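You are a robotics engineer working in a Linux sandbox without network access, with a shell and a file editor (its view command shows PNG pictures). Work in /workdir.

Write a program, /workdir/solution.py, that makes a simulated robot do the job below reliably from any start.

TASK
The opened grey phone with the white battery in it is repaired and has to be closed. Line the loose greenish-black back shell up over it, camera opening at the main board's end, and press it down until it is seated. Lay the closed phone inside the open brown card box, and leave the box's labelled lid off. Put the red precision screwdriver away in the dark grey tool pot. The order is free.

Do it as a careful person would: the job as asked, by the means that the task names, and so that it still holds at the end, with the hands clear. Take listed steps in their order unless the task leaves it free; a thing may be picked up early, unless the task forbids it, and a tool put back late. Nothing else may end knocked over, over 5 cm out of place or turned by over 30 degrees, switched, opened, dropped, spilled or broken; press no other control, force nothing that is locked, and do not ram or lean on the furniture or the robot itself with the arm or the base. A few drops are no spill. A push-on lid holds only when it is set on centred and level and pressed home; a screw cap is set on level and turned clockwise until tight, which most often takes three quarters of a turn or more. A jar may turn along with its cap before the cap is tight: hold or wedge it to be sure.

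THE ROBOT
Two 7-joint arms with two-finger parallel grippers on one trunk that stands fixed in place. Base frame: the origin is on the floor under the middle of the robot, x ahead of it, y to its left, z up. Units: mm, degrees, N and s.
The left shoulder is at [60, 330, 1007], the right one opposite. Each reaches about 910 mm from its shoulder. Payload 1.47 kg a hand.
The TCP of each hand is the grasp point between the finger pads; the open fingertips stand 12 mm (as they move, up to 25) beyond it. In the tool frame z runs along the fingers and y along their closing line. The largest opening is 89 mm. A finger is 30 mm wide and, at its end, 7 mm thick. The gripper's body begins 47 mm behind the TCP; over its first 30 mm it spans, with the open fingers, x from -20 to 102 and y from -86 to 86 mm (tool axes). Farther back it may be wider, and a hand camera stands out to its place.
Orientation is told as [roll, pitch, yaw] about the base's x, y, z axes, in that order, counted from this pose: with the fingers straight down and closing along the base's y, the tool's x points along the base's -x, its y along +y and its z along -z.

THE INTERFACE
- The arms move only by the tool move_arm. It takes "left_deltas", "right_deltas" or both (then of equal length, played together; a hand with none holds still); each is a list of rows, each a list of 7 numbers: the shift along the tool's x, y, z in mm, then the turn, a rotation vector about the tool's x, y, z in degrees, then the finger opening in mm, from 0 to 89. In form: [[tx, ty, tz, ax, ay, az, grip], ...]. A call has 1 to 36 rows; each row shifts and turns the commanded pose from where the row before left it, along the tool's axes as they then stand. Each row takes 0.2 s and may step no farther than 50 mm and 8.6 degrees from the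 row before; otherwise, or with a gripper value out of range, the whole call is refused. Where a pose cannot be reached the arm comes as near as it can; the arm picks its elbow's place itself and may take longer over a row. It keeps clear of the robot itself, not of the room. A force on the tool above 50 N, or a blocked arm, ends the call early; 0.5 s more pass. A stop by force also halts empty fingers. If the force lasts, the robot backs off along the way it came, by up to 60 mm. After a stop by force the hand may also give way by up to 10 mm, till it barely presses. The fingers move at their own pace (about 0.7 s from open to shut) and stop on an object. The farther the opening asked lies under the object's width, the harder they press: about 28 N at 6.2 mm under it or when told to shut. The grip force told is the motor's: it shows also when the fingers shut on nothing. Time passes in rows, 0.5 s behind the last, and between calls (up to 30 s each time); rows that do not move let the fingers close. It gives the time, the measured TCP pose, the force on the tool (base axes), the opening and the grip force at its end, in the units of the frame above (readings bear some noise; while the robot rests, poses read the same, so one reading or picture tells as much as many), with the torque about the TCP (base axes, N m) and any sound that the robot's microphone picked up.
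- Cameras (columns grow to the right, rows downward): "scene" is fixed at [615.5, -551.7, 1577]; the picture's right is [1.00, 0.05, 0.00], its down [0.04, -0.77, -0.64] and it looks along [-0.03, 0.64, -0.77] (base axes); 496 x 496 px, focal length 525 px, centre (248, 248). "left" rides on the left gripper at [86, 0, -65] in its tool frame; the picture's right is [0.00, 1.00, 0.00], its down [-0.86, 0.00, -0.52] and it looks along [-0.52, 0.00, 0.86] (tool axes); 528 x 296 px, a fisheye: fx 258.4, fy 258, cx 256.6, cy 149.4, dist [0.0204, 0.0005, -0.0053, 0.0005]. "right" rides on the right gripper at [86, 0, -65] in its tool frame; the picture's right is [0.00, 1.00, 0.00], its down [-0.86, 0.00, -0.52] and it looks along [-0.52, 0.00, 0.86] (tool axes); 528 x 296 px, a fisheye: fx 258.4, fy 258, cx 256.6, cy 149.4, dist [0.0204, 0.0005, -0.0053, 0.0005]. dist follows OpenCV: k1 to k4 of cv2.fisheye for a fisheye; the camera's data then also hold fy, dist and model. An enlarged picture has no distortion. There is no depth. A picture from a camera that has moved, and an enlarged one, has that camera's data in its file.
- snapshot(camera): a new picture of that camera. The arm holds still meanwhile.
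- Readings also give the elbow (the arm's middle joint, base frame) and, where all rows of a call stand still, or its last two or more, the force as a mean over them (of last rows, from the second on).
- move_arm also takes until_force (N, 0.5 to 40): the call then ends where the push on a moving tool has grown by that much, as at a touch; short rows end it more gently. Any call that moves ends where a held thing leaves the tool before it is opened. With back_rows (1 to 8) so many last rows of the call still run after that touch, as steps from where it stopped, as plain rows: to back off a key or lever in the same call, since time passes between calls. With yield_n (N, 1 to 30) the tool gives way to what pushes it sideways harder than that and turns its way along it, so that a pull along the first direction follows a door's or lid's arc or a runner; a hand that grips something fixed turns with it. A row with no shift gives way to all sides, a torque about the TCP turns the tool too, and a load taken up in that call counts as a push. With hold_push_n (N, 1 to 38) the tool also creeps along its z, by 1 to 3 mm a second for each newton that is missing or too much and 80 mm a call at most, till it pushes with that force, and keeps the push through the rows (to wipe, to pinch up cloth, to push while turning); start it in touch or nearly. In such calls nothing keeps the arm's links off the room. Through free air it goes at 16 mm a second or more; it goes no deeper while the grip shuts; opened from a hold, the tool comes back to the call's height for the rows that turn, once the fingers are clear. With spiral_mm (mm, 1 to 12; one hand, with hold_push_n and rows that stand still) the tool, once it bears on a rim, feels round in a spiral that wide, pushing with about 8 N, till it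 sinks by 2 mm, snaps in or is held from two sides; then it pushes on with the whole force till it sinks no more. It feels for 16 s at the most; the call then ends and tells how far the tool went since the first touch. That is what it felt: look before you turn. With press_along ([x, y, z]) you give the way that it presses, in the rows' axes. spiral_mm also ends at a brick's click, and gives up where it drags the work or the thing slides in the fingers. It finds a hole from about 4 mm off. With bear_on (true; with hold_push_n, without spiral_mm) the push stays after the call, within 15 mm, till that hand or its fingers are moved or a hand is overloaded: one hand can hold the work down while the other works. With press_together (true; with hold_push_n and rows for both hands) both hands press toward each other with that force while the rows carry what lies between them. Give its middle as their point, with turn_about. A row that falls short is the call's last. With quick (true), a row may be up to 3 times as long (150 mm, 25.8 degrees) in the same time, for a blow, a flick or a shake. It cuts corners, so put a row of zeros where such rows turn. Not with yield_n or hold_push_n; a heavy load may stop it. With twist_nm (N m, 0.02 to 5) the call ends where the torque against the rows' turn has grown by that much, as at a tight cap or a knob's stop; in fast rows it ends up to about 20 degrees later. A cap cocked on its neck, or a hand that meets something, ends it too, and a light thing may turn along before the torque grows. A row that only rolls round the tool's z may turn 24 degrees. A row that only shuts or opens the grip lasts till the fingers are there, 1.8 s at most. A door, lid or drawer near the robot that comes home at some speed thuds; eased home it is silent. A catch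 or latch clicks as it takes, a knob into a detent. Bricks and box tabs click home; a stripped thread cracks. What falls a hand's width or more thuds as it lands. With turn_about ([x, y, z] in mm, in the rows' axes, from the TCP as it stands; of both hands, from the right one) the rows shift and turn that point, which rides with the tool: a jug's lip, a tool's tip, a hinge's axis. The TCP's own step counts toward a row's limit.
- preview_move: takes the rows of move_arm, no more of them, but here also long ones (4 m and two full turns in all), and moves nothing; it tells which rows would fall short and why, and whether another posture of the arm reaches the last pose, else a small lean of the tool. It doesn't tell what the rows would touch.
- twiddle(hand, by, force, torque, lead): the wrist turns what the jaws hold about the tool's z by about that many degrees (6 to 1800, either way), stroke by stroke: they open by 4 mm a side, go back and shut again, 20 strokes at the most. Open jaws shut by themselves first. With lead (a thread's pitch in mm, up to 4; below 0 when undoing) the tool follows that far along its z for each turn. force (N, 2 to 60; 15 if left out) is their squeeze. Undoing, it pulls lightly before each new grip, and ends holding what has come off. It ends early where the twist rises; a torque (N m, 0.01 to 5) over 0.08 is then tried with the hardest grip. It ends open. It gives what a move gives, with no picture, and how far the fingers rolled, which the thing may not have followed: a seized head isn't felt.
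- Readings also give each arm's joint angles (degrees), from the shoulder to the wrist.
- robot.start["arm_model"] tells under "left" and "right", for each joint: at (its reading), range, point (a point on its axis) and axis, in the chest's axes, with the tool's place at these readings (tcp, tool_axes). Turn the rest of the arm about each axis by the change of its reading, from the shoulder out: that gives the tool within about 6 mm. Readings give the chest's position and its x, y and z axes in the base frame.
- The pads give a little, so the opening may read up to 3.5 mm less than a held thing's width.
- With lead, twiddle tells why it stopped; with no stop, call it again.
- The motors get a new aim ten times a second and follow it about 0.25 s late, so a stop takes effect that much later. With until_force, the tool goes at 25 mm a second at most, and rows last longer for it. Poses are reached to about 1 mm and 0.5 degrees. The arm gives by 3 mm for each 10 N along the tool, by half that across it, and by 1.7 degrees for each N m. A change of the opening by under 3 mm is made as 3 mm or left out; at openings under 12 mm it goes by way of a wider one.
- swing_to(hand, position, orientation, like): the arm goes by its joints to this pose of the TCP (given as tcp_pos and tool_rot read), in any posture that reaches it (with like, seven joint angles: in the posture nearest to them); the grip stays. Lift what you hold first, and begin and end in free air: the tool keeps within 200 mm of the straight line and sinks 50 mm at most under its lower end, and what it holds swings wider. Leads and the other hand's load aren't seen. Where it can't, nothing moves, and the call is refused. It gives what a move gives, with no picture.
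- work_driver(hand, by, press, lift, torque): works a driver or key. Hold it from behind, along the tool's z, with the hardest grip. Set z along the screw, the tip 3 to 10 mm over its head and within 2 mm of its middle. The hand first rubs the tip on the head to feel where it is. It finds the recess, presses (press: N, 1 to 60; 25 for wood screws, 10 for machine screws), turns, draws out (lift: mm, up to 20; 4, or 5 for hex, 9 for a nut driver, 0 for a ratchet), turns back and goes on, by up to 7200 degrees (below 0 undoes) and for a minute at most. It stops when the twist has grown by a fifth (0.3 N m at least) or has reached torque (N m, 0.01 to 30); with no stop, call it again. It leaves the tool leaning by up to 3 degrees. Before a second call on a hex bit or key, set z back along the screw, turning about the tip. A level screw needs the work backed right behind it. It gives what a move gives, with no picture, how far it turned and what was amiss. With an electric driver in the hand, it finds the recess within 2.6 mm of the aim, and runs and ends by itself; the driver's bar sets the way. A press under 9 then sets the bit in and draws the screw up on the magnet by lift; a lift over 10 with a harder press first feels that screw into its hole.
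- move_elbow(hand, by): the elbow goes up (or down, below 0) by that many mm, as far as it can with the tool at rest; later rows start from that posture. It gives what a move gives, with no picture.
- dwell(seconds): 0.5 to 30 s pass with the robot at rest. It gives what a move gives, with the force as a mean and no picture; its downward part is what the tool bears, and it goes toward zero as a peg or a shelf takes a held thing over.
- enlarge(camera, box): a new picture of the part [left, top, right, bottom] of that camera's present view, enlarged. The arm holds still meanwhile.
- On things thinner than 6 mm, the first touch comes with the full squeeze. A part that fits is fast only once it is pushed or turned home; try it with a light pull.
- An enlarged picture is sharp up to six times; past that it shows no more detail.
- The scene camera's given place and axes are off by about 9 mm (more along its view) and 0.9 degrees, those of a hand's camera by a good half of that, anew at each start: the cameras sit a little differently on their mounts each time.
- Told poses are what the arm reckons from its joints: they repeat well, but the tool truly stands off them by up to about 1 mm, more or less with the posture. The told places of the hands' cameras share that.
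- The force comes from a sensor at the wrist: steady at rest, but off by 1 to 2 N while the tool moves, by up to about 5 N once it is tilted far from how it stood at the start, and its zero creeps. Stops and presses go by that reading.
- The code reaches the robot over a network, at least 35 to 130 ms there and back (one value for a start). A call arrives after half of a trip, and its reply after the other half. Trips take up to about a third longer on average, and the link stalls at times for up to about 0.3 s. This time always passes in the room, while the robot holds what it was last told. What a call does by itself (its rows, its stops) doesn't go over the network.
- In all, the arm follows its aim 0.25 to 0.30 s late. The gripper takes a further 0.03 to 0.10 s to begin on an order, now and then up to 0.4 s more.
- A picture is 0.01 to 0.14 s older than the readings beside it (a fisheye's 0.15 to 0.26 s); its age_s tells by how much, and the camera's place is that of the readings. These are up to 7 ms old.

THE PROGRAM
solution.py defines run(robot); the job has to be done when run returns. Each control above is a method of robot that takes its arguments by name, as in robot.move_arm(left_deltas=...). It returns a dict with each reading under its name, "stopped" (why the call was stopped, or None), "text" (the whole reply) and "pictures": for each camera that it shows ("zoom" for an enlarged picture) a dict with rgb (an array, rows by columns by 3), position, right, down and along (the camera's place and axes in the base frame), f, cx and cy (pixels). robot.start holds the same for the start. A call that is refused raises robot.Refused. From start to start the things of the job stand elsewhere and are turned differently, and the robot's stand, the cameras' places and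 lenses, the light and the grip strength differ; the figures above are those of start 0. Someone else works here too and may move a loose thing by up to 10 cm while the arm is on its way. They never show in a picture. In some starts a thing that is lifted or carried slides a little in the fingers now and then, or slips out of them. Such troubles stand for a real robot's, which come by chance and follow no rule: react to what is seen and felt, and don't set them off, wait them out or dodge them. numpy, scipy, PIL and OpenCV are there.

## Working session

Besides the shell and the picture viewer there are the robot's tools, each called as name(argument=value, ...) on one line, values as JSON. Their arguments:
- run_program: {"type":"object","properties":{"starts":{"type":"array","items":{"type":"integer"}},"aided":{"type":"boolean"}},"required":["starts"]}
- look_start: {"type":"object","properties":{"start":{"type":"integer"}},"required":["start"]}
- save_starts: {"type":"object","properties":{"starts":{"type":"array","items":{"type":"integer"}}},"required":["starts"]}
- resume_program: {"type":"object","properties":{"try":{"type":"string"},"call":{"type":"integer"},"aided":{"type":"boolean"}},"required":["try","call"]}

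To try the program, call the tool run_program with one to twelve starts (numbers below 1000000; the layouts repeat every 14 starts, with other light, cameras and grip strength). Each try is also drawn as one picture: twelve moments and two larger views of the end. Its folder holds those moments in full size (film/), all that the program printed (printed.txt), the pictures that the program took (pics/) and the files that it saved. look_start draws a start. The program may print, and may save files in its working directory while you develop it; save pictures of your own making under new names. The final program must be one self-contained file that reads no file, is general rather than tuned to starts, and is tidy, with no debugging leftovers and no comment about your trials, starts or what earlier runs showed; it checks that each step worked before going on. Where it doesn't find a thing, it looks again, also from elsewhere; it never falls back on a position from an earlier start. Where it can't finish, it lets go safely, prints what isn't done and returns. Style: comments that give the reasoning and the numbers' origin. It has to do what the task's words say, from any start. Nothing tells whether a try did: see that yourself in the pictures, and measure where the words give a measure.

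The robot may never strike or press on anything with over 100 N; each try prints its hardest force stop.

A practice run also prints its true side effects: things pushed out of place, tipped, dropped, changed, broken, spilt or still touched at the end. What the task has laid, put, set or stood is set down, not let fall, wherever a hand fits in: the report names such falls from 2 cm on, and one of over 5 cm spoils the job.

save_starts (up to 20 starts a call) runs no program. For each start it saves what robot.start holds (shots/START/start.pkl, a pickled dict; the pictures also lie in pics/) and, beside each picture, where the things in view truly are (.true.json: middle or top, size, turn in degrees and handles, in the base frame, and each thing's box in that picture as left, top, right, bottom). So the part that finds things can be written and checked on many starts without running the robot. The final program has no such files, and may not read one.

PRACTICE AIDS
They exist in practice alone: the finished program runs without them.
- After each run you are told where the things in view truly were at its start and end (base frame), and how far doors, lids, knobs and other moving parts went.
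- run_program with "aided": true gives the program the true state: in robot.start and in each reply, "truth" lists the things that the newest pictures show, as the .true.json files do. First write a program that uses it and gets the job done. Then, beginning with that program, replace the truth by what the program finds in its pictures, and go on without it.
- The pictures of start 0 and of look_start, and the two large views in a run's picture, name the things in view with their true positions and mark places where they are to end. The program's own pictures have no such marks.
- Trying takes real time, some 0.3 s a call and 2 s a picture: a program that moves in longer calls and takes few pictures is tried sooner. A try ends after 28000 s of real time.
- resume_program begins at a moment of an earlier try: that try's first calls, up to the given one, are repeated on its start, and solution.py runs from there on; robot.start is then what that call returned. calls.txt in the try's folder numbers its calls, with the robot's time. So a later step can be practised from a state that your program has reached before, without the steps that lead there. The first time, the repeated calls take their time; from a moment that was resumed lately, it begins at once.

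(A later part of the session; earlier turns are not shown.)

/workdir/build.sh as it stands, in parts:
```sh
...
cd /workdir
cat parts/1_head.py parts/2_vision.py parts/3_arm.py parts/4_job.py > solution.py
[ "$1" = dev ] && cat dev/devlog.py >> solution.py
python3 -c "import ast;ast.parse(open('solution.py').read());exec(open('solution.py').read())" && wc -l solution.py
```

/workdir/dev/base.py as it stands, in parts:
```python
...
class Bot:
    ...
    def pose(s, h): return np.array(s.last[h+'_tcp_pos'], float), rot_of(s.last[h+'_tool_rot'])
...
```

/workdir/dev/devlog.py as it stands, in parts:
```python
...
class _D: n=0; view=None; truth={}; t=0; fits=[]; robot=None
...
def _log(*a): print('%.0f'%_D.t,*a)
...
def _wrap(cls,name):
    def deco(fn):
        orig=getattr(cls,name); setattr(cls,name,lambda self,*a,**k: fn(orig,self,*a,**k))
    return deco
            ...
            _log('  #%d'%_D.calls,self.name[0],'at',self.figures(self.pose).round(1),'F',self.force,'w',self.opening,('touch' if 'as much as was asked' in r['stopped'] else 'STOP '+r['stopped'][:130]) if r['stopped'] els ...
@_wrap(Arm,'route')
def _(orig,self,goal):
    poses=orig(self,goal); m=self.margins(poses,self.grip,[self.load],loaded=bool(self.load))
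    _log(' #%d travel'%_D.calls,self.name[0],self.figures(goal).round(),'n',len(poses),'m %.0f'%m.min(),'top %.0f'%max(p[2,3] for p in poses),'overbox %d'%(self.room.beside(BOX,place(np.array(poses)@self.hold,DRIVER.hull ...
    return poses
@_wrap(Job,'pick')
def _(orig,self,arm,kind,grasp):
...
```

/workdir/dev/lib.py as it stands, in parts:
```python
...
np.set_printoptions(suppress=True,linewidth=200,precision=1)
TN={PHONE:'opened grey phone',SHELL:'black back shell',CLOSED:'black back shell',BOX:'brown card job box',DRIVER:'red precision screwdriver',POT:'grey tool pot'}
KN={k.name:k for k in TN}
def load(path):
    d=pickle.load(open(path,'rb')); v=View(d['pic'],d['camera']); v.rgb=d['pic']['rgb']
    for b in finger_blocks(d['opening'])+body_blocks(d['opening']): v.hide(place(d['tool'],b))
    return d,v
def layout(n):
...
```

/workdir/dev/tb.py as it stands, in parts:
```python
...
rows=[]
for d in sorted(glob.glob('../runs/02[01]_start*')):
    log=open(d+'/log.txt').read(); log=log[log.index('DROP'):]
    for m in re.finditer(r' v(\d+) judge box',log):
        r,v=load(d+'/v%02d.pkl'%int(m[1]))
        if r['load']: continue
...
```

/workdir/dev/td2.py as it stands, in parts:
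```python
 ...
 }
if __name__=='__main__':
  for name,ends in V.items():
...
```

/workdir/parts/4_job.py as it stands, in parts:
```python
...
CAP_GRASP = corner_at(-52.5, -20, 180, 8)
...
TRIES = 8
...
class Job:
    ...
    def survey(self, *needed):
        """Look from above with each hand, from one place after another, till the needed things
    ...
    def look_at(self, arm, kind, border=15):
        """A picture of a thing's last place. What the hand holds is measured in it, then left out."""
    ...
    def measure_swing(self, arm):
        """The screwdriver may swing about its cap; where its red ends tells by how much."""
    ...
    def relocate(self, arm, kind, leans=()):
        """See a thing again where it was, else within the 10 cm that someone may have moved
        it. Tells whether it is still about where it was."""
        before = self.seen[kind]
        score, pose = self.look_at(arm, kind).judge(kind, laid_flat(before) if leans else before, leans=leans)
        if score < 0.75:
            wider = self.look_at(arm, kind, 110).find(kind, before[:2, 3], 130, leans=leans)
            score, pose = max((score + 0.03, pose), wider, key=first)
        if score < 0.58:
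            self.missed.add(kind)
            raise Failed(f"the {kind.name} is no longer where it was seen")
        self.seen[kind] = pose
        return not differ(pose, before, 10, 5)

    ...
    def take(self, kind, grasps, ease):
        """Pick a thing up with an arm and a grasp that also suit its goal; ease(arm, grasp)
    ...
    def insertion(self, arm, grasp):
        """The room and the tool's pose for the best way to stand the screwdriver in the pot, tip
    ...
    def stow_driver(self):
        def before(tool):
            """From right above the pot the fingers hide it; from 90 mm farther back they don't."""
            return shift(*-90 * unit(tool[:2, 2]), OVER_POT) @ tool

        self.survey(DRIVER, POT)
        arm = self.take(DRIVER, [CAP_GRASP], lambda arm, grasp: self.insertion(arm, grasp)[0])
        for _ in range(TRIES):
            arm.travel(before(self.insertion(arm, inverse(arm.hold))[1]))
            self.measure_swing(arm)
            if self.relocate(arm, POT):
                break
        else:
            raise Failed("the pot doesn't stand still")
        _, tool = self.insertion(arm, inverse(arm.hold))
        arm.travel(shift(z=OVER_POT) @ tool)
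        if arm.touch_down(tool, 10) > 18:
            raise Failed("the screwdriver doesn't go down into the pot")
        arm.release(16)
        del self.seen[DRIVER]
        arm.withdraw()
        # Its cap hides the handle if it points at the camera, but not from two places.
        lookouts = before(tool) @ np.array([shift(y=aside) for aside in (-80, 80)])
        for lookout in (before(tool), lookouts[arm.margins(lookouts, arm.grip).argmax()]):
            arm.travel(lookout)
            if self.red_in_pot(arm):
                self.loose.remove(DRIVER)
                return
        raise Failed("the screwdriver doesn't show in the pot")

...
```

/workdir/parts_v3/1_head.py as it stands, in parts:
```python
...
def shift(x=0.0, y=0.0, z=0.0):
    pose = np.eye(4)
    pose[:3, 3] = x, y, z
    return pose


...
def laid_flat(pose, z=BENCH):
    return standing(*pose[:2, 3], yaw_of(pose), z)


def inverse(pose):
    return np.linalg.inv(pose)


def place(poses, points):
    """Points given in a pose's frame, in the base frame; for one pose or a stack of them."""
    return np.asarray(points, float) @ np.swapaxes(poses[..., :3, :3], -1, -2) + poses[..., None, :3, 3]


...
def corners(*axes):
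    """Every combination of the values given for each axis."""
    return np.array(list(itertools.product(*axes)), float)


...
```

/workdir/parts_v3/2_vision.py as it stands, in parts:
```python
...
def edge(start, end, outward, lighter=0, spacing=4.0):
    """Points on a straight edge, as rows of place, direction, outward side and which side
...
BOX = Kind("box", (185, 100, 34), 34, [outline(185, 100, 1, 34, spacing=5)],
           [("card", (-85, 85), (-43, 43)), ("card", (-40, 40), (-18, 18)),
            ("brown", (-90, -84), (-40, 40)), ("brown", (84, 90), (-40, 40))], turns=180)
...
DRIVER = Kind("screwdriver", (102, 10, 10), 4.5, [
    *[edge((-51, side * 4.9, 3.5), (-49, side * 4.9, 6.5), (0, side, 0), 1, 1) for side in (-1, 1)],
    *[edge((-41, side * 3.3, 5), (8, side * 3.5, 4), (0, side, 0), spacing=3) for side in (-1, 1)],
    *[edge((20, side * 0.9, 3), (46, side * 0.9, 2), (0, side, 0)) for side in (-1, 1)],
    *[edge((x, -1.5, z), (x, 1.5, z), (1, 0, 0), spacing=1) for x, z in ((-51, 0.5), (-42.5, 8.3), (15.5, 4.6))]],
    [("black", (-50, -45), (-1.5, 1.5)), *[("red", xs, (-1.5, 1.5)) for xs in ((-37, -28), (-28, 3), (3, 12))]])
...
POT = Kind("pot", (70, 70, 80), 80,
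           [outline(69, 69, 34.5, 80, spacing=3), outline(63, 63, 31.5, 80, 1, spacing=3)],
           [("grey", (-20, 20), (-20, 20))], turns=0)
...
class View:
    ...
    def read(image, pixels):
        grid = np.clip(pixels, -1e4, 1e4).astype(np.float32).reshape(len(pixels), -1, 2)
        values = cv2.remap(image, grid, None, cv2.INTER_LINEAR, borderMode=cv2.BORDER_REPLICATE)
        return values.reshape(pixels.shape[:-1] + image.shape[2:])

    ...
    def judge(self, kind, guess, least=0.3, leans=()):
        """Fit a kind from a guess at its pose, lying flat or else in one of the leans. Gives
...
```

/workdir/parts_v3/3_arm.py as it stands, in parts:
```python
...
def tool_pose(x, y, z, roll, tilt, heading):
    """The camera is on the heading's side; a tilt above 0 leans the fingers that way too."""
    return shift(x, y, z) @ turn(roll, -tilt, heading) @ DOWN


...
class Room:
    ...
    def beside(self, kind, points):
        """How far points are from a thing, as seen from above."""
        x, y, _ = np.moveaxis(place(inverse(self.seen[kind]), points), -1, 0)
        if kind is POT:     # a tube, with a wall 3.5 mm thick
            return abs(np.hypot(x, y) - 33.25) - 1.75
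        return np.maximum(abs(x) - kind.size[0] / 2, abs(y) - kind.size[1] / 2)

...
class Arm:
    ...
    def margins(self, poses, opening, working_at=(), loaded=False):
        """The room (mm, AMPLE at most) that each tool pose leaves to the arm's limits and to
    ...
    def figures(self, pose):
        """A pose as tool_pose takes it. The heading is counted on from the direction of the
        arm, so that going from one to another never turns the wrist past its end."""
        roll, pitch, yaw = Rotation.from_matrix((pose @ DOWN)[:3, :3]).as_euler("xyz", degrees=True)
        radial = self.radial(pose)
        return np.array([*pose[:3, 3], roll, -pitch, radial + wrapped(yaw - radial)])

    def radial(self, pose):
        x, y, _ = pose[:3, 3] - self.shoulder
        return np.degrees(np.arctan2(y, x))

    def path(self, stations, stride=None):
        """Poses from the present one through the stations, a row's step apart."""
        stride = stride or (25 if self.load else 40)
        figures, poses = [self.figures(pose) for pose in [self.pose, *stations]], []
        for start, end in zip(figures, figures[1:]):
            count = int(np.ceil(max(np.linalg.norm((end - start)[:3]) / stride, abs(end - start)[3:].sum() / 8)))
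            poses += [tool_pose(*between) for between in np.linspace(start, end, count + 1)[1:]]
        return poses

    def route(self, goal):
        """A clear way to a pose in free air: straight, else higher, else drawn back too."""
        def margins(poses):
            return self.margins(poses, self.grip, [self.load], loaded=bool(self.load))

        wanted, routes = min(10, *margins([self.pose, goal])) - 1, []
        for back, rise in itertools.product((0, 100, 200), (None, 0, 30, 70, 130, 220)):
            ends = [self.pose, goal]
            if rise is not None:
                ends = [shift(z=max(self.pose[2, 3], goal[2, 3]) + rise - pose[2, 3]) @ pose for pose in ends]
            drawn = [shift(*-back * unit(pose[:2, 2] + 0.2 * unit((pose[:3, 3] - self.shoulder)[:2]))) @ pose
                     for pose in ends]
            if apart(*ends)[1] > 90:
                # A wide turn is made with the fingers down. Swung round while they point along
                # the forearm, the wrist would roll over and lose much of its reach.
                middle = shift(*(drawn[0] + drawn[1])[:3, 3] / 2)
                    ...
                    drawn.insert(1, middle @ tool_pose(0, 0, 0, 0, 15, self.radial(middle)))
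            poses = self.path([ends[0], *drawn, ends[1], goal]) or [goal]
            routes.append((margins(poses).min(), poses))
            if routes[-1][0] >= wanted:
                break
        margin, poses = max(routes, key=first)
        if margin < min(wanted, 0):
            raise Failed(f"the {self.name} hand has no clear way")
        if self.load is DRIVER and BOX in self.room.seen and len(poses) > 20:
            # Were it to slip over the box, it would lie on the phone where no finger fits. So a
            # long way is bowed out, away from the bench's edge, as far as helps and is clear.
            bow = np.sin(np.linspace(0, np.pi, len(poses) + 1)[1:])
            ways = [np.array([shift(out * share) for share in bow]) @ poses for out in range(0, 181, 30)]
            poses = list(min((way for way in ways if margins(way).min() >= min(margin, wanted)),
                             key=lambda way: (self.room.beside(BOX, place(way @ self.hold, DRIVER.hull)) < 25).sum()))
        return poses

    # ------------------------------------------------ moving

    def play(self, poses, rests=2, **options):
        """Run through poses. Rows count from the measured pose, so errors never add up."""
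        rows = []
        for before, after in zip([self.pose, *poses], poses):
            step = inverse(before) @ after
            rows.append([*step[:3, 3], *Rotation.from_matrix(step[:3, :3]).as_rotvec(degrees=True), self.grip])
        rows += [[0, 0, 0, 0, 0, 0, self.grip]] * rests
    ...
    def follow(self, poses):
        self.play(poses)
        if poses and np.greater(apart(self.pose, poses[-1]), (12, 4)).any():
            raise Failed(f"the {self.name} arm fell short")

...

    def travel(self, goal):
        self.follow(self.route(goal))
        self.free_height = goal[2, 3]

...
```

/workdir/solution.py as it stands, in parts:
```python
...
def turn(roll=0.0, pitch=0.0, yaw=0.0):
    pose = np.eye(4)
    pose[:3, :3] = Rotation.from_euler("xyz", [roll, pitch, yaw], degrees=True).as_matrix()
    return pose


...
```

```bash
cd /workdir; grep -B3 "Done: lay" runs/022_start39/log.txt | cut -c1-150; echo; sed -n '1,/Done: close/p' runs/022_start44/log.txt | grep -v joints | cut -c1-170; echo; grep -H overbox runs/022*/log.txt | awk '$NF>0' | cut -c6-130; grep -H "left the tool" runs/022*/log.txt | cut -c6-150
```

```text
135  v16 fit box 0.98 (619.3 99.5 748.5 y89.5 t0)  T[619, 100, 767] y89.0 t0 z[750.0, 784.0]
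141  #69 travel r [577.  69. 918.  -0.  31.  38.] n 9 m 15 top 918 
143  v17 fit box 0.98 (620.0 100.1 748.6 y89.8 t0)  T[619, 100, 767] y90.0 t0 z[750.0, 784.0]
Done: lay the closed phone in the box.

0  #0 travel r [ 420. -440. 1110.   -0.   15.    0.] n 25 m 4 top 1110 
6  #1 travel l [ 560.  160. 1100.   -0.   31.    0.] n 27 m 15 top 1100 
12 calib left True [ 3.9 -1.  -1.7]
12  v2 find back shell 0.27 c0.77 ring 0.00/0.00 (722.2 426.5 750.1 y89.5 t0) 
12  v2 find screwdriver 0.85 c0.66 (639.0 -128.1 750.0 y95.0 t0)  T[644, -121, 754] y0.0 t88 z[745.0, 762.0]
12  v2 find opened phone 0.90 c1.00 (811.4 -85.6 750.1 y-0.1 t0)  T[815, -79, 753] y-90.0 t0 z[750.0, 756.0]
12  v2 find pot 0.80 c0.99 (849.2 150.5 749.3 y0.0 t0)  T[853, 157, 790] y-126.0 t0 z[750.0, 830.0]
12  v2 find box 0.90 c0.74 (531.3 -82.8 748.6 y98.9 t0)  T[534, -79, 767] y-81.0 t0 z[750.0, 784.0]
12  #4 travel l [ 420.  440. 1110.   -0.   15.   -0.] n 8 m 15 top 1110 
31  #5 travel r [ 560. -160. 1100.   -0.   31.    0.] n 8 m 15 top 1108 
33 calib right True [-8.5 -2.9 12.5]
33  v4 find back shell 0.65 c0.65 ring 0.04/0.00 (691.6 -218.8 750.5 y0.9 t0)  T[690, -220, 754] y-90.0 t0 z[750.0, 757.0]
33  v4 find screwdriver 0.79 c0.69 (644.4 -120.8 749.9 y94.8 t0)  T[644, -121, 754] y0.0 t88 z[745.0, 762.0]
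33  v4 find opened phone 0.84 c1.00 (815.8 -77.0 750.5 y0.3 t0)  T[815, -79, 753] y-90.0 t0 z[750.0, 756.0]
33  v4 find pot 0.85 c0.98 (849.3 157.4 750.4 y0.0 t0)  T[853, 157, 790] y-126.0 t0 z[750.0, 830.0]
33  v4 find box 0.74 c0.58 (535.4 -77.4 746.5 y99.6 t0)  T[534, -79, 767] y-81.0 t0 z[750.0, 784.0]
33 PICK back shell right
33  #8 travel r [ 688. -219.  817.   -0.   31.    1.] n 8 m 15 top 1064 
52  v5 judge back shell 0.83 c0.80 ring 0.64/0.00 (691.2 -217.7 749.2 y0.5 t0)  T[690, -220, 754] y-90.0 t0 z[750.0, 757.0]
59   #13 touch off [-0.2 -0.1 -2.  -0.1  0.   0. ] z 769.9 stopped
61  v6 fit back shell 0.84 (690.9 -217.3 748.9 y0.4 t0)  T[690, -220, 754] y-90.0 t0 z[750.0, 757.0]
63   #16 grip 76.3 tips z 751.0 Fz 0.5
64  v7 hold 0.91 d [ 0.8 -0.1 -2. ] [-0.5  1.1  0.5] (692.2 -217.5 773.6 y0.8 t1)  T[691, -220, 778] y-90.0 t0 z[774.0, 782.0]
66   weight 0.27
66 picked True
66  #19 travel r [707. -84. 800.   1.  32.  -1.] n 6 m 14 top 800 
68  v8 hold 0.93 d [ 0.2  0.1 -3.4] [0.2 2.2 0.1] (710.4 -84.2 773.1 y0.4 t2)  T[710, -87, 778] y-90.0 t1 z[773.0, 783.0]
68  v8 judge opened phone 0.38 c0.99 (813.7 -85.0 750.3 y-0.1 t0)  T[815, -79, 753] y-90.0 t0 z[750.0, 756.0]
68  v9 hold 0.94 d [ 0.  -0.4 -0.4] [-0.1  0.5  0.2] (710.4 -84.6 772.8 y0.6 t3)  T[710, -87, 778] y-90.0 t1 z[773.0, 783.0]
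68  v9 find opened phone 0.41 c0.99 (799.5 26.1 750.4 y-89.4 t0)  T[815, -79, 753] y-90.0 t0 z[750.0, 756.0]
Trouble (close the phone): the opened phone is no longer where it was seen.
70  #23 travel r [ 685. -247.  803.    1.   35.   -1.] n 7 m 13 top 803 
77   #26 touch off [-0.4  0.   0.1  0.2 -0.1  0.1] z 777.8 stopped
81  #28 travel r [ 420. -440. 1110.   -0.   15.    0.] n 11 m 15 top 1110 
84  #29 travel l [ 640.   40. 1100.   -0.   31.    0.] n 12 m 15 top 1110 
88  v10 find opened phone 0.89 c1.00 (812.1 -84.0 750.1 y0.2 t0)  T[815, -79, 753] y-90.0 t0 z[750.0, 756.0]
88  #31 travel l [ 420.  440. 1110.   -0.   15.   -0.] n 12 m 15 top 1110 
93  #32 travel r [ 640.  -40. 1100.   -0.   31.    0.] n 12 m 15 top 1110 
96  v11 find opened phone 0.86 c1.00 (816.4 -77.8 750.5 y0.6 t0)  T[815, -79, 753] y-90.0 t0 z[750.0, 756.0]
96 PICK back shell right
96  #34 travel r [ 687. -247.  817.   -0.   31.    0.] n 9 m 15 top 1068 
102  v12 judge back shell 0.78 c0.78 ring 0.53/0.00 (689.2 -247.2 749.6 y0.1 t0)  T[688, -249, 755] y-90.0 t2 z[750.0, 759.0]
109   #39 touch off [ 1.3 -0.5 -0.4  0.2 -0.1 -0.1] z 771.5 stopped
110  v13 fit back shell 0.79 (689.1 -246.8 749.6 y0.1 t0)  T[688, -249, 754] y-90.0 t2 z[750.0, 759.0]
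112   #42 grip 76.8 tips z 753.1 Fz 2.3
114  v14 hold 0.93 d [ 0.7  0.  -3.2] [1.5 1.  0.1] (689.4 -247.0 773.2 y0.3 t1)  T[688, -249, 778] y-90.0 t2 z[774.0, 783.0]
116   weight 0.40
116 picked True
116  #45 travel r [707. -85. 801.  -2.  32.   1.] n 7 m 15 top 801 
118  v15 hold 0.91 d [ 0.3 -0.  -0.2] [0.1 0.3 0. ] (712.4 -85.5 776.5 y0.3 t0)  T[711, -88, 781] y-90.0 t1 z[776.0, 786.0]
118  v15 judge opened phone 0.52 c0.99 (816.4 -85.0 750.2 y0.4 t0)  T[815, -79, 753] y-90.0 t0 z[750.0, 756.0]
118  v16 hold 0.78 d [-0.4 -0.2 -1.3] [ 0.  -1.5  0. ] (712.0 -85.7 775.2 y0.4 t1)  T[711, -88, 781] y-90.0 t1 z[776.0, 786.0]
118  v16 find opened phone 0.39 c0.99 (800.0 25.9 750.5 y-89.2 t0)  T[815, -79, 753] y-90.0 t0 z[750.0, 756.0]
Trouble (close the phone): the opened phone is no longer where it was seen.
120  #49 travel r [ 685. -246.  802.   -2.   31.    1.] n 7 m 14 top 802 
128   #52 touch off [ 0.6  0.6 -0.9  0.2 -0.2  0.1] z 776.0 stopped
131  #54 travel r [ 420. -440. 1110.   -0.   15.    0.] n 11 m 15 top 1110 
134  #55 travel l [ 500.  300. 1100.   -0.   31.    0.] n 5 m 15 top 1109 
137  v17 find opened phone 0.51 c0.99 (795.9 28.5 749.9 y-90.4 t0)  T[815, -79, 753] y-90.0 t0 z[750.0, 756.0]
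137  #57 travel l [ 420.  440. 1110.   -0.   15.   -0.] n 5 m 15 top 1110 
141  #58 travel r [ 500. -300. 1100.   -0.   31.   -0.] n 4 m 15 top 1108 
143  v18 find opened phone 0.79 c1.00 (812.7 -76.8 750.6 y0.2 t0)  T[815, -79, 753] y-90.0 t0 z[750.0, 756.0]
143 PICK back shell right
143  #60 travel r [ 685. -247.  817.   -0.   31.    0.] n 9 m 15 top 1068 
148  v19 judge back shell 0.78 c0.74 ring 0.59/0.00 (688.5 -246.6 749.7 y-0.0 t0)  T[688, -248, 755] y-90.0 t2 z[750.0, 759.0]
155   #65 touch off [ 0.3  0.1  0.1 -0.2  0.2 -0.2] z 772.0 stopped
157  v20 fit back shell 0.81 (688.3 -245.9 749.5 y0.3 t0)  T[687, -249, 754] y-90.0 t2 z[750.0, 759.0]
159   #68 grip 76.8 tips z 753.3 Fz 0.4
161  v21 hold 0.94 d [ 0.7  0.1 -3.4] [1.1 0.7 0.4] (688.6 -247.1 774.4 y0.6 t1)  T[687, -249, 779] y-90.0 t2 z[775.0, 784.0]
162   weight 0.27
162 picked True
162  #71 travel r [707. -77. 802.  -1.  32.   0.] n 7 m 15 top 802 
165  v22 hold 0.94 d [ 0.3 -0.  -0.1] [0.  0.3 0. ] (714.2 -77.2 776.2 y0.2 t0)  T[713, -80, 781] y-91.0 t1 z[776.0, 786.0]
165  v22 judge opened phone 0.90 c0.99 (816.5 -75.6 750.0 y1.0 t0)  T[815, -79, 753] y-90.0 t0 z[750.0, 756.0]
165  #73 travel r [776. -76. 802.  -1.  32.   1.] n 3 m 15 top 802 
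168  v23 hold 0.91 d [-0.2  0.   0.1] [ 0.1 -0.2 -0. ] (781.3 -76.4 766.4 y1.1 t0)  T[780, -79, 771] y-90.0 t1 z[766.0, 776.0]
168  v23 fit opened phone 0.77 (815.8 -76.1 749.4 y1.0 t0)  T[815, -79, 753] y-90.0 t0 z[750.0, 756.0]
174   #78 touch off [-0.3  0.6  3.1  0.2 -0.1  0. ] z 778.2 stopped
177  v24 judge back shell 0.82 c0.89 ring 0.64/0.00 (814.6 -76.6 752.9 y0.8 t0)  T[814, -79, 757] y-90.0 t0 z[754.0, 760.0]
180   #82 grip 0.0 tips z 794.4 Fz 0.4
180  #82 travel r [816. -76. 814.  -0.  28.  19.] n 3 m 13 top 820 
186   #85 touch off [0.2 0.1 0.4 0.2 0.2 0.1] z 789.4 stopped
205   #100 r at [815.8 -76.4 787.6  -0.   29.7  18.7] F [-1.76 -0.3  26.09] w 0.0  snap
Done: close the phone.

022_start39/log.txt:165  #82 travel r [693. 126. 943.  12.  70.   9.] n 30 m 14 top 943 overbox 5
022_start40/log.txt:158  #80 travel r [617.  83. 948.   0.  59.  36.] n 26 m 15 top 948 overbox 4
022_start43/log.txt:200  #99 travel l [747. 241. 948.  -0.  59.  -8.] n 40 m 15 top 948 overbox 16
022_start44/log.txt:348  #177 travel l [748. 179. 949.  -0.  59. -12.] n 47 m 8 top 949 overbox 22
022_start45/log.txt:195  #98 travel l [766. 201. 948.  -0.  59. -12.] n 45 m 11 top 948 overbox 26
022_start47/log.txt:218  #98 travel r [669.  77. 945.  -0.  52.  32.] n 24 m 15 top 945 overbox 4
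022_start52/log.txt:193  #100 travel l [822. 209. 946.  12.  70.  25.] n 53 m 10 top 946 overbox 32
022_start42/log.txt:83   #26 r at [ 661.2 -127.1  800.1   -0.2   31.6    0.5] F [-0.25 -0.01 -0.2 ] w 72.0 STOP stopped in row 8 (right hand): th
022_start44/log.txt:228   #114 r at [654.5 -79.8 838.   -0.   19.6  97.2] F [0.1 0.1 0.1] w 65.6 STOP stopped in row 14 (right hand): the held th
022_start47/log.txt:162   #81 r at [ 596.2 -163.4  806.2    0.1  -20.4  -85.2] F [-0.36  0.39 -0.33] w 0.0 STOP stopped in row 6 (right hand): th
022_start50/log.txt:117   #53 r at [738.7 -79.4 798.2  -0.   41.9  -0.2] F [ 0.5 -0.2 -1.1] w 66.0 STOP stopped in row 5 (right hand): the held t
022_start50/log.txt:193   #95 r at [ 606.  -111.2  802.2   -0.1    5.2   54.9] F [ 0.1 -0.2  0.1] w 0.0 STOP stopped in row 6 (right hand): the h
```

```bash
cd /workdir/dev && cat > tr.py <<'E'
from lib import *
import types,sys
st=pickle.load(open('../shots/0/start.pkl','rb'))
def case(d):
    L=open(d+'/log.txt').read().split('\n')
    i=max((int(l.split()[-1]),k) for k,l in enumerate(L) if 'overbox' in l)[1]
    n=[int(m[1]) for l in L[:i] if (m:=re.search(r' v(\d+) fit screwdriver',l))][-1]
    r=pickle.load(open(d+'/v%02d.pkl'%n,'rb'))
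    job=Job(types.SimpleNamespace(start=st,Refused=Exception))
    job.seen.update({KN[k]:p for k,p in r['seen'].items()})
    s=int(d.split('start')[1]); job.room.bottle=np.array(layout(s)['opened grey phone']['centre'][:2])+[23,408]
    arm=job.arms[' travel l' in L[i]]
    arm.pose=shift(z=25)@r['tool']; arm.load=DRIVER; arm.hold=inverse(CAP_GRASP); arm.grip=0
    goal=tool_pose(*map(float,L[i].split('[')[1].split(']')[0].split()))
    return job,arm,goal
if __name__=='__main__':
    tiles=[]
    for d in sys.argv[1:]:
        job,arm,goal=case('../runs/'+d); poses=np.array(arm.route(goal))
        im=np.full((700,700,3),255,np.uint8); px=lambda p:(int(450-p[1]),int(1050-p[0]))
        o=[0,2,6,4]
        cv2.polylines(im,[np.array([px(p) for p in place(job.seen[BOX],BOX.hull)[o]])],True,(30,90,160),2)
        cv2.circle(im,px(job.seen[POT][:2,3]),35,(80,80,80),2); cv2.circle(im,px(job.room.bottle),43,(200,80,0),2)
        for p in poses:
            e=place(p@arm.hold,[(-51,0,0),(51,0,0)]); cv2.line(im,px(e[0]),px(e[1]),(0,0,220),1); cv2.circle(im,px(p[:3,3]),2,(0,0,0),-1)
            cv2.circle(im,px(p[:3,3]-247*p[:3,2]),2,(0,160,0),-1)
        over=(job.room.beside(BOX,place(poses@arm.hold,DRIVER.hull))<25).any(1).sum()
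        print(d,arm.name,len(poses),'over',over,'m %.0f'%arm.margins(poses,0,[DRIVER],True).min(),arm.figures(arm.pose).round(),arm.figures(goal).round())
        cv2.putText(im,d,(5,20),0,.6,(0,0,0),1); tiles.append(im[50:,:])
    while len(tiles)%3: tiles.append(tiles[0]*0)
    cv2.imwrite('../viz/m1.jpg',cv2.resize(np.vstack([np.hstack(tiles[i:i+3]) for i in range(0,len(tiles),3)]),None,fx=.7,fy=.7,interpolation=cv2.INTER_AREA))
E
python3 tr.py 022_start43 022_start44 022_start45 022_start52 022_start39 022_start47
```

```text
022_start43 left 41 over 17 m 15 [ 660.  -81.  804.    0.  -20. -166.] [747. 241. 948.  -0.  59.  -8.]
022_start44 left 48 over 23 m 8 [ 652. -125.  803.    0.  -20. -185.] [748. 179. 949.  -0.  59. -12.]
022_start45 left 45 over 26 m 12 [ 611. -130.  804.   -0.  -20. -166.] [766. 201. 948.  -0.  59. -12.]
022_start52 left 53 over 32 m 10 [ 606. -129.  803.    0.  -20. -165.] [822. 209. 946.  12.  70.  25.]
022_start39 right 30 over 5 m 14 [ 597. -216.  804.    0.  -20.  -85.] [693. 126. 943.  12.  70.   9.]
022_start47 right 24 over 4 m 15 [ 607. -161.  806.    0.  -20.  -77.] [669.  77. 945.  -0.  52.  32.]
```

View /workdir/viz/m1.jpg

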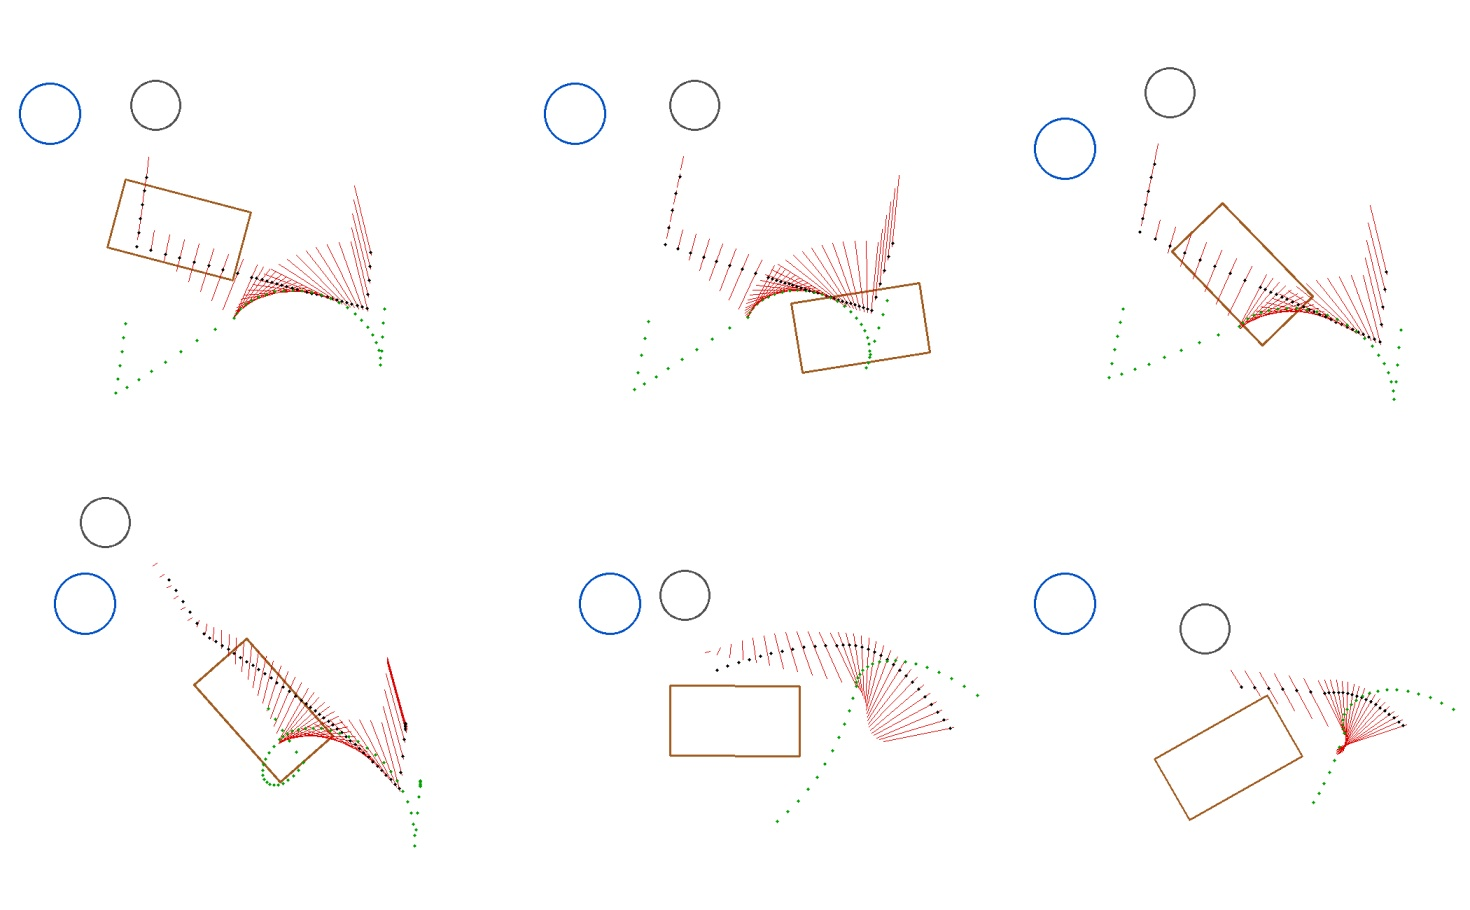

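```bash
cd /workdir/dev && cat > tr2.py <<'E'
from tr import *
import time
for d in sys.argv[1:]:
    job,arm,goal=case('../runs/'+d); t=time.time(); out=[]
    m=lambda p: arm.margins(p,0,[DRIVER],True)
    wanted=min(10,*m([arm.pose,goal]))-1
    for dx,dy,dz,out_ in corners((-80,-40,0,40),(0,50,100,150),(0,40),(0,50,100,150)):
        turnp=shift(*arm.pose[:3,3]+[dx,dy*np.sign(goal[1,3]-arm.pose[1,3]),dz]); turnp=turnp@tool_pose(0,0,0,0,15,arm.radial(turnp))
        a,b=arm.figures(turnp),arm.figures(goal)
        via=tool_pose(*(a*.4+b*.6+[out_,0,0.4*(b[2]-a[2]),0,0.4*(b[4]-a[4]),0]))
        poses=np.array(arm.path([turnp,via,goal]))
        over=(job.room.beside(BOX,place(poses@arm.hold,DRIVER.hull))<15).any(1).sum()
        out.append((over,len(poses),round(m(poses).min()),dx,dy,dz,out_))
    ok=sorted(o for o in out if o[2]>=wanted)
    print(d,'wanted %.0f'%wanted,len(ok),'%.1fs'%(time.time()-t)); print(np.array(ok[:4]))
E
python3 tr2.py 022_start43 022_start44 022_start45 022_start52
```

```text
022_start43 wanted 9 9 0.7s
[[  2.  41.   9. -80.  50.   0. 150.]
 [  3.  38.   9. -80.  50.   0. 100.]
 [  5.  37.  12. -80. 100.  40. 100.]
 [  5.  40.  12. -80. 100.  40. 150.]]
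022_start44 wanted 9 0 0.7s
[]
022_start45 wanted 9 0 0.7s
[]
022_start52 wanted 9 1 0.7s
[[  2.  43.   9. -80.   0.   0. 150.]]
```

```bash
cd /workdir/dev && cat > tr2.py <<'E'
from tr import *
import time
for d in sys.argv[1:]:
    job,arm,goal=case('../runs/'+d); t=time.time(); out=[]
    m=lambda p: arm.margins(p,0,[DRIVER],True)
    wanted=min(10,*m([arm.pose,goal]))-1
    def over(poses): return (job.room.beside(BOX,place(np.array(poses)@arm.hold,[(0,0,0)]))<20).sum()
    base=arm.route(goal)
    for dx,dy,dz,out_ in corners((-80,-40,0,40),(0,50,100,150),(20,),(0,50,100,150)):
        there=shift(dx,dy*np.sign(goal[1,3]-arm.pose[1,3]),dz)@arm.pose
        turnp=shift(*there[:3,3])@tool_pose(0,0,0,0,15,arm.radial(there))
        a,b=arm.figures(turnp),arm.figures(goal)
        via=tool_pose(*(a*.4+b*.6+[out_,0,0.4*(b[2]-a[2]),0,0.4*(b[4]-a[4]),0]))
        poses=np.array(arm.path([there,turnp,via,goal]))
        out.append((over(poses),len(poses),round(m(poses).min()),dx,dy,dz,out_))
    ok=sorted(o for o in out if o[2]>=wanted)
    print(d,'now',over(base),len(base),'wanted %.0f'%wanted,len(ok),'%.1fs'%(time.time()-t)); print(np.array(ok[:3] or sorted(out,key=lambda o:-o[2])[:3]))
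E
python3 tr2.py 022_start43 022_start44 022_start45 022_start52 022_start39 022_start47 022_start50 022_start42
```

```text
022_start43 now 12 41 wanted 9 13 0.6s
[[  0.  41.  15. -40.  50.  20. 100.]
 [  0.  42.  15. -80.   0.  20.  50.]
 [  0.  42.  15. -80.  50.  20. 100.]]
022_start44 now 5 48 wanted 9 3 0.7s
[[  0.  41.  10.   0. 100.  20.   0.]
 [  0.  42.  10.   0. 100.  20.  50.]
 [  0.  44.  10.   0. 100.  20. 100.]]
022_start45 now 22 45 wanted 9 4 0.6s
[[  0.  40.   9. -40.   0.  20.  50.]
 [  0.  41.   9. -40.   0.  20. 100.]
 [  0.  44.   9. -40.   0.  20. 150.]]
022_start52 now 27 53 wanted 9 4 0.7s
[[  0.  41.  10. -40.   0.  20.  50.]
 [  0.  42.  11. -40.   0.  20. 100.]
 [  0.  44.  11. -40.   0.  20. 150.]]
022_start39 now 0 30 wanted 9 53 0.5s
[[ 0. 35. 15.  0.  0. 20. 50.]
 [ 0. 35. 15. 40.  0. 20.  0.]
 [ 0. 35. 15. 40. 50. 20. 50.]]
022_start47 now 1 24 wanted 9 25 0.5s
[[  0.  31.  15.   0.   0.  20.  50.]
 [  0.  32.  12.   0.  50.  20.  50.]
 [  0.  32.  15. -40.   0.  20.  50.]]
022_start50 now 0 36 wanted 3 52 0.4s
[[  0.  42.   4.   0.   0.  20.   0.]
 [  0.  43.   4.   0.   0.  20.  50.]
 [  0.  43.   4.   0.   0.  20. 100.]]
022_start42 now 0 40 wanted 9 35 0.5s
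[[ 0. 39. 12. 40. 50. 20.  0.]
 [ 0. 39. 15.  0. 50. 20.  0.]
 [ 0. 40. 12. 40. 50. 20. 50.]]
```

```bash
cd /workdir && python3 - <<'E'
p='parts/3_arm.py'; s=open(p).read()
i=s.index('        if self.load is DRIVER and BOX in self.room.seen and len(poses) > 20:'); j=s.index('    # ------------------------------------------------ moving')
s=s[:i]+'''        return poses

    def detours(self, goal):
        """Other clear ways from the bench to a pose with raised fingers: the hand turns ahead
        near the start, 60 mm higher as its load then dips, and bows its way outward."""
        wanted = min(9, *self.margins([self.pose, goal], self.grip, [self.load], loaded=True)) - 1
        for x, y, bow in corners(range(-90, 31, 30), range(0, 161, 40), range(0, 151, 50)):
            there = shift(x, y * self.side, 60) @ self.pose
            turned = tool_pose(*there[:3, 3], 0, 15, self.radial(there))
            start, end = self.figures(turned), self.figures(goal)
            # Height and tilt, which the reach depends on, are there after 0.6 of the way.
            bowed = tool_pose(*start + (end - start) * [0.6, 0.6, 1, 0.6, 1, 0.6] + [bow, 0, 0, 0, 0, 0])
            poses = self.path([there, turned, bowed, goal])
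            if self.margins(poses, self.grip, [self.load], loaded=True).min() >= wanted:
                yield poses

'''+s[j:]
s=s.replace('''    def travel(self, goal):
        self.follow(self.route(goal))
''','''    def travel(self, goal, way=None):
        self.follow(way or self.route(goal))
''')
open(p,'w').write(s)
p='parts/4_job.py'; s=open(p).read()
s=s.replace('''        self.survey(DRIVER, POT)
        arm = self.take(DRIVER, [CAP_GRASP], lambda arm, grasp: self.insertion(arm, grasp)[0])
        for _ in range(TRIES):
            arm.travel(before(self.insertion(arm, inverse(arm.hold))[1]))
            self.measure_swing(arm)
            if self.relocate(arm, POT):
                break
''','''        def risk(way):
            """Were the screwdriver to slip over the box, it would lie where no finger fits. A
            row there counts as much as 20 other rows, or as 40 mm nearer to the bench's edge."""
            middles = (np.array(way) @ arm.hold)[:, :3, 3]
            over = (self.room.beside(BOX, middles) < 25).sum() if BOX in self.seen else 0
            return over + len(way) / 20 - middles[:, 0].min() / 40

        self.survey(DRIVER, POT)
        arm = self.take(DRIVER, [CAP_GRASP], lambda arm, grasp: self.insertion(arm, grasp)[0])
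        goal = before(self.insertion(arm, inverse(arm.hold))[1])
        arm.travel(goal, min([arm.route(goal), *arm.detours(goal)], key=risk))
        for _ in range(TRIES):
            self.measure_swing(arm)
            if self.relocate(arm, POT):
                break
            arm.travel(before(self.insertion(arm, inverse(arm.hold))[1]))
''')
s=s.replace('''        before = self.seen[kind]
        score, pose = self.look_at(arm, kind).judge(kind, laid_flat(before) if leans else before, leans=leans)
        if score < 0.75:
''','''        before = self.seen[kind]
        view, guess = self.look_at(arm, kind), laid_flat(before) if leans else before
        score, pose = view.judge(kind, guess, leans=leans)
        if score < 0.75:        # seen from afar, it may be 10 mm off, and a fit finds it from 4 mm
            guesses = [guess @ shift(*offset) for offset in corners((-7, 0, 7), (-7, 0, 7))]
            score, pose = max((view.judge(kind, guess, leans=leans) for guess in guesses), key=first)
        if score < 0.75:
''')
open(p,'w').write(s)
p='dev/devlog.py'; s=open(p).read()
i=s.index("@_wrap(Arm,'route')"); j=s.index("@_wrap(Job,'pick')")
s=s[:i]+s[j:]
s=s.replace('''def _(orig,self,goal):
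    try: return orig(self,goal)
''','''def _(orig,self,goal,way=None):
    poses=way or self.route(goal); m=self.margins(poses,self.grip,[self.load],loaded=bool(self.load))
    _log(' #%d travel'%_D.calls,self.name[0],self.figures(goal).round(),'n',len(poses),'m %.0f'%m.min(),'top %.0f'%max(p[2,3] for p in poses),'overbox %d'%(self.room.beside(BOX,(np.array(poses)@self.hold)[:,:3,3])<25).sum() if self.load is DRIVER and BOX in self.room.seen else '')
    try: return orig(self,goal,poses)
''')
open(p,'w').write(s)
p='dev/tr.py'; s=open(p).read()
s=s.replace("poses=np.array(arm.route(goal))","risk=lambda way:(job.room.beside(BOX,(np.array(way)@arm.hold)[:,:3,3])<25).sum()+len(way)/20-(np.array(way)@arm.hold)[:,0,3].min()/40; ways=[arm.route(goal),*arm.detours(goal)]; poses=np.array(min(ways,key=risk)); print(len(ways),'tip z %.0f'%place(poses@arm.hold,DRIVER.hull)[2:,:,2].min(),'mid over',(job.room.beside(BOX,(poses@arm.hold)[:,:3,3])<25).sum(),end=' ')")
s=s.replace("i=max((int(l.split()[-1]),k) for k,l in enumerate(L) if 'overbox' in l)[1]","i=max((int(l.split(' n ')[1].split()[0]),k) for k,l in enumerate(L) if 'overbox' in l)[1]")
open(p,'w').write(s)
E
./build.sh dev; cd dev; python3 tr.py 022_start43 022_start44 022_start45 022_start52 022_start39 022_start47 022_start50 022_start42 022_start40 | cut -c1-100
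```

```text
1392 solution.py
60 tip z 784 mid over 0 022_start43 left 41 over 13 m 9 [ 660.  -81.  804.    0.  -20. -166.] [747. 
13 tip z 784 mid over 0 022_start44 left 43 over 30 m 9 [ 652. -125.  803.    0.  -20. -185.] [748. 
46 tip z 784 mid over 0 022_start45 left 42 over 11 m 13 [ 611. -130.  804.   -0.  -20. -166.] [766.
46 tip z 784 mid over 0 022_start52 left 43 over 9 m 15 [ 606. -129.  803.    0.  -20. -165.] [822. 
96 tip z 784 mid over 0 022_start39 right 36 over 0 m 15 [ 597. -216.  804.    0.  -20.  -85.] [693.
81 tip z 787 mid over 0 022_start47 right 33 over 3 m 15 [ 607. -161.  806.    0.  -20.  -77.] [669.
89 tip z 784 mid over 0 022_start50 left 41 over 0 m 15 [ 562. -141.  804.    0.  -20. -148.] [835. 
93 tip z 778 mid over 0 022_start42 left 28 over 0 m 11 [ 527. -167.  804.   -0.  -20. -145.] [779. 
81 tip z 784 mid over 0 022_start40 right 34 over 0 m 15 [ 546. -167.  804.    0.  -20.  -87.] [617.
```

View /workdir/viz/m1.jpg

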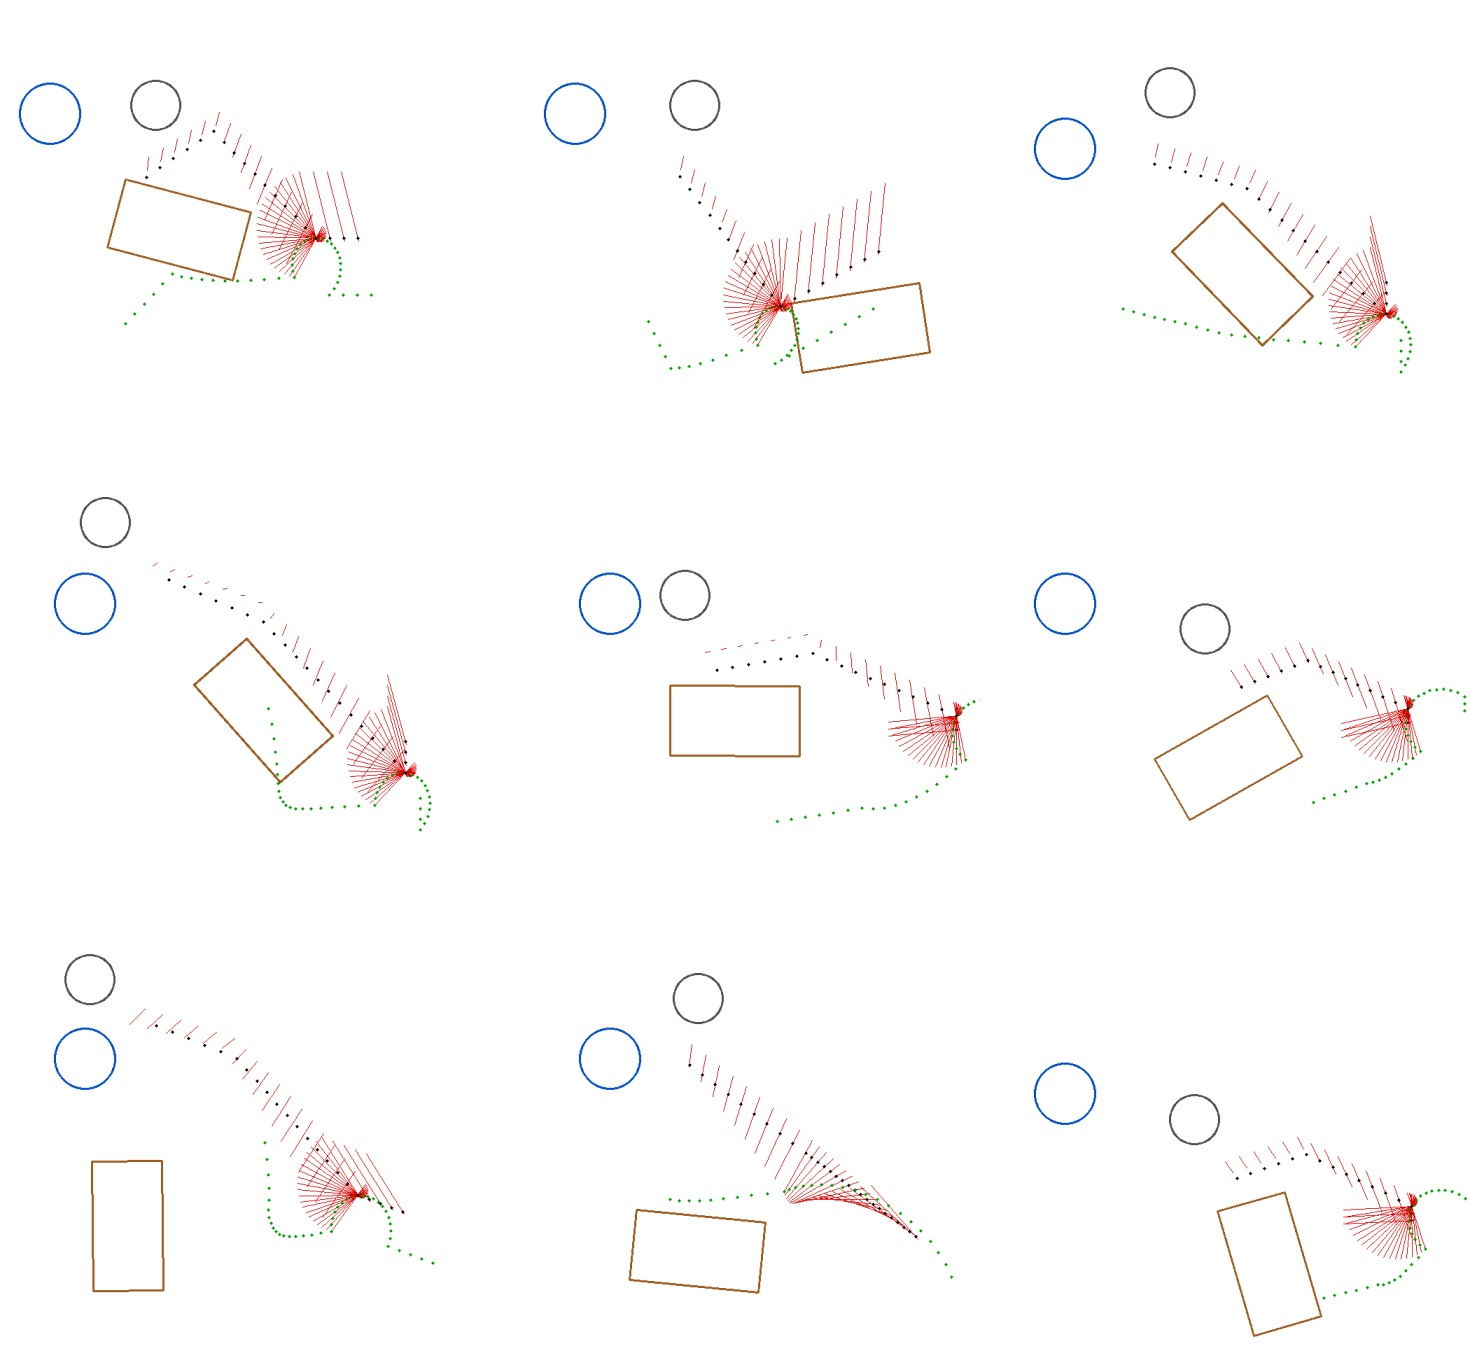

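```bash
cd /workdir && grep -c "picked False" runs/022*/log.txt | tr '\n' ' '; cat > dev/e11.py <<'E'

# dev experiment: falsify the stored place of things, as if they had been moved since
_rng=np.random.default_rng()
def _falsify(job,kinds):
    for k in kinds:
        if k in job.seen and not _D.__dict__.get('f'+k.name):
            setattr(_D,'f'+k.name,True)
            a=_rng.uniform(0,7); r=_rng.uniform(50,100); y=_rng.uniform(-25,25)
            job.seen[k]=shift(r*np.cos(a),r*np.sin(a))@job.seen[k]@turn(yaw=y); _log('MOVED',k.name,'%.0f %.0f y%.0f'%(r*np.cos(a),r*np.sin(a),y))
@_wrap(Job,'survey')
def _(orig,self,*needed):
    orig(self,*needed); _falsify(self,needed)
E
cat dev/e11.py >> solution.py
```

```text
runs/022_start39/log.txt:0 runs/022_start40/log.txt:0 runs/022_start41/log.txt:0 runs/022_start42/log.txt:0 runs/022_start43/log.txt:0 runs/022_start44/log.txt:1 runs/022_start45/log.txt:0 runs/022_start46/log.txt:0 runs/022_start47/log.txt:0 runs/022_start48/log.txt:0 runs/022_start50/log.txt:0 runs/022_start52/log.txt:0 
```

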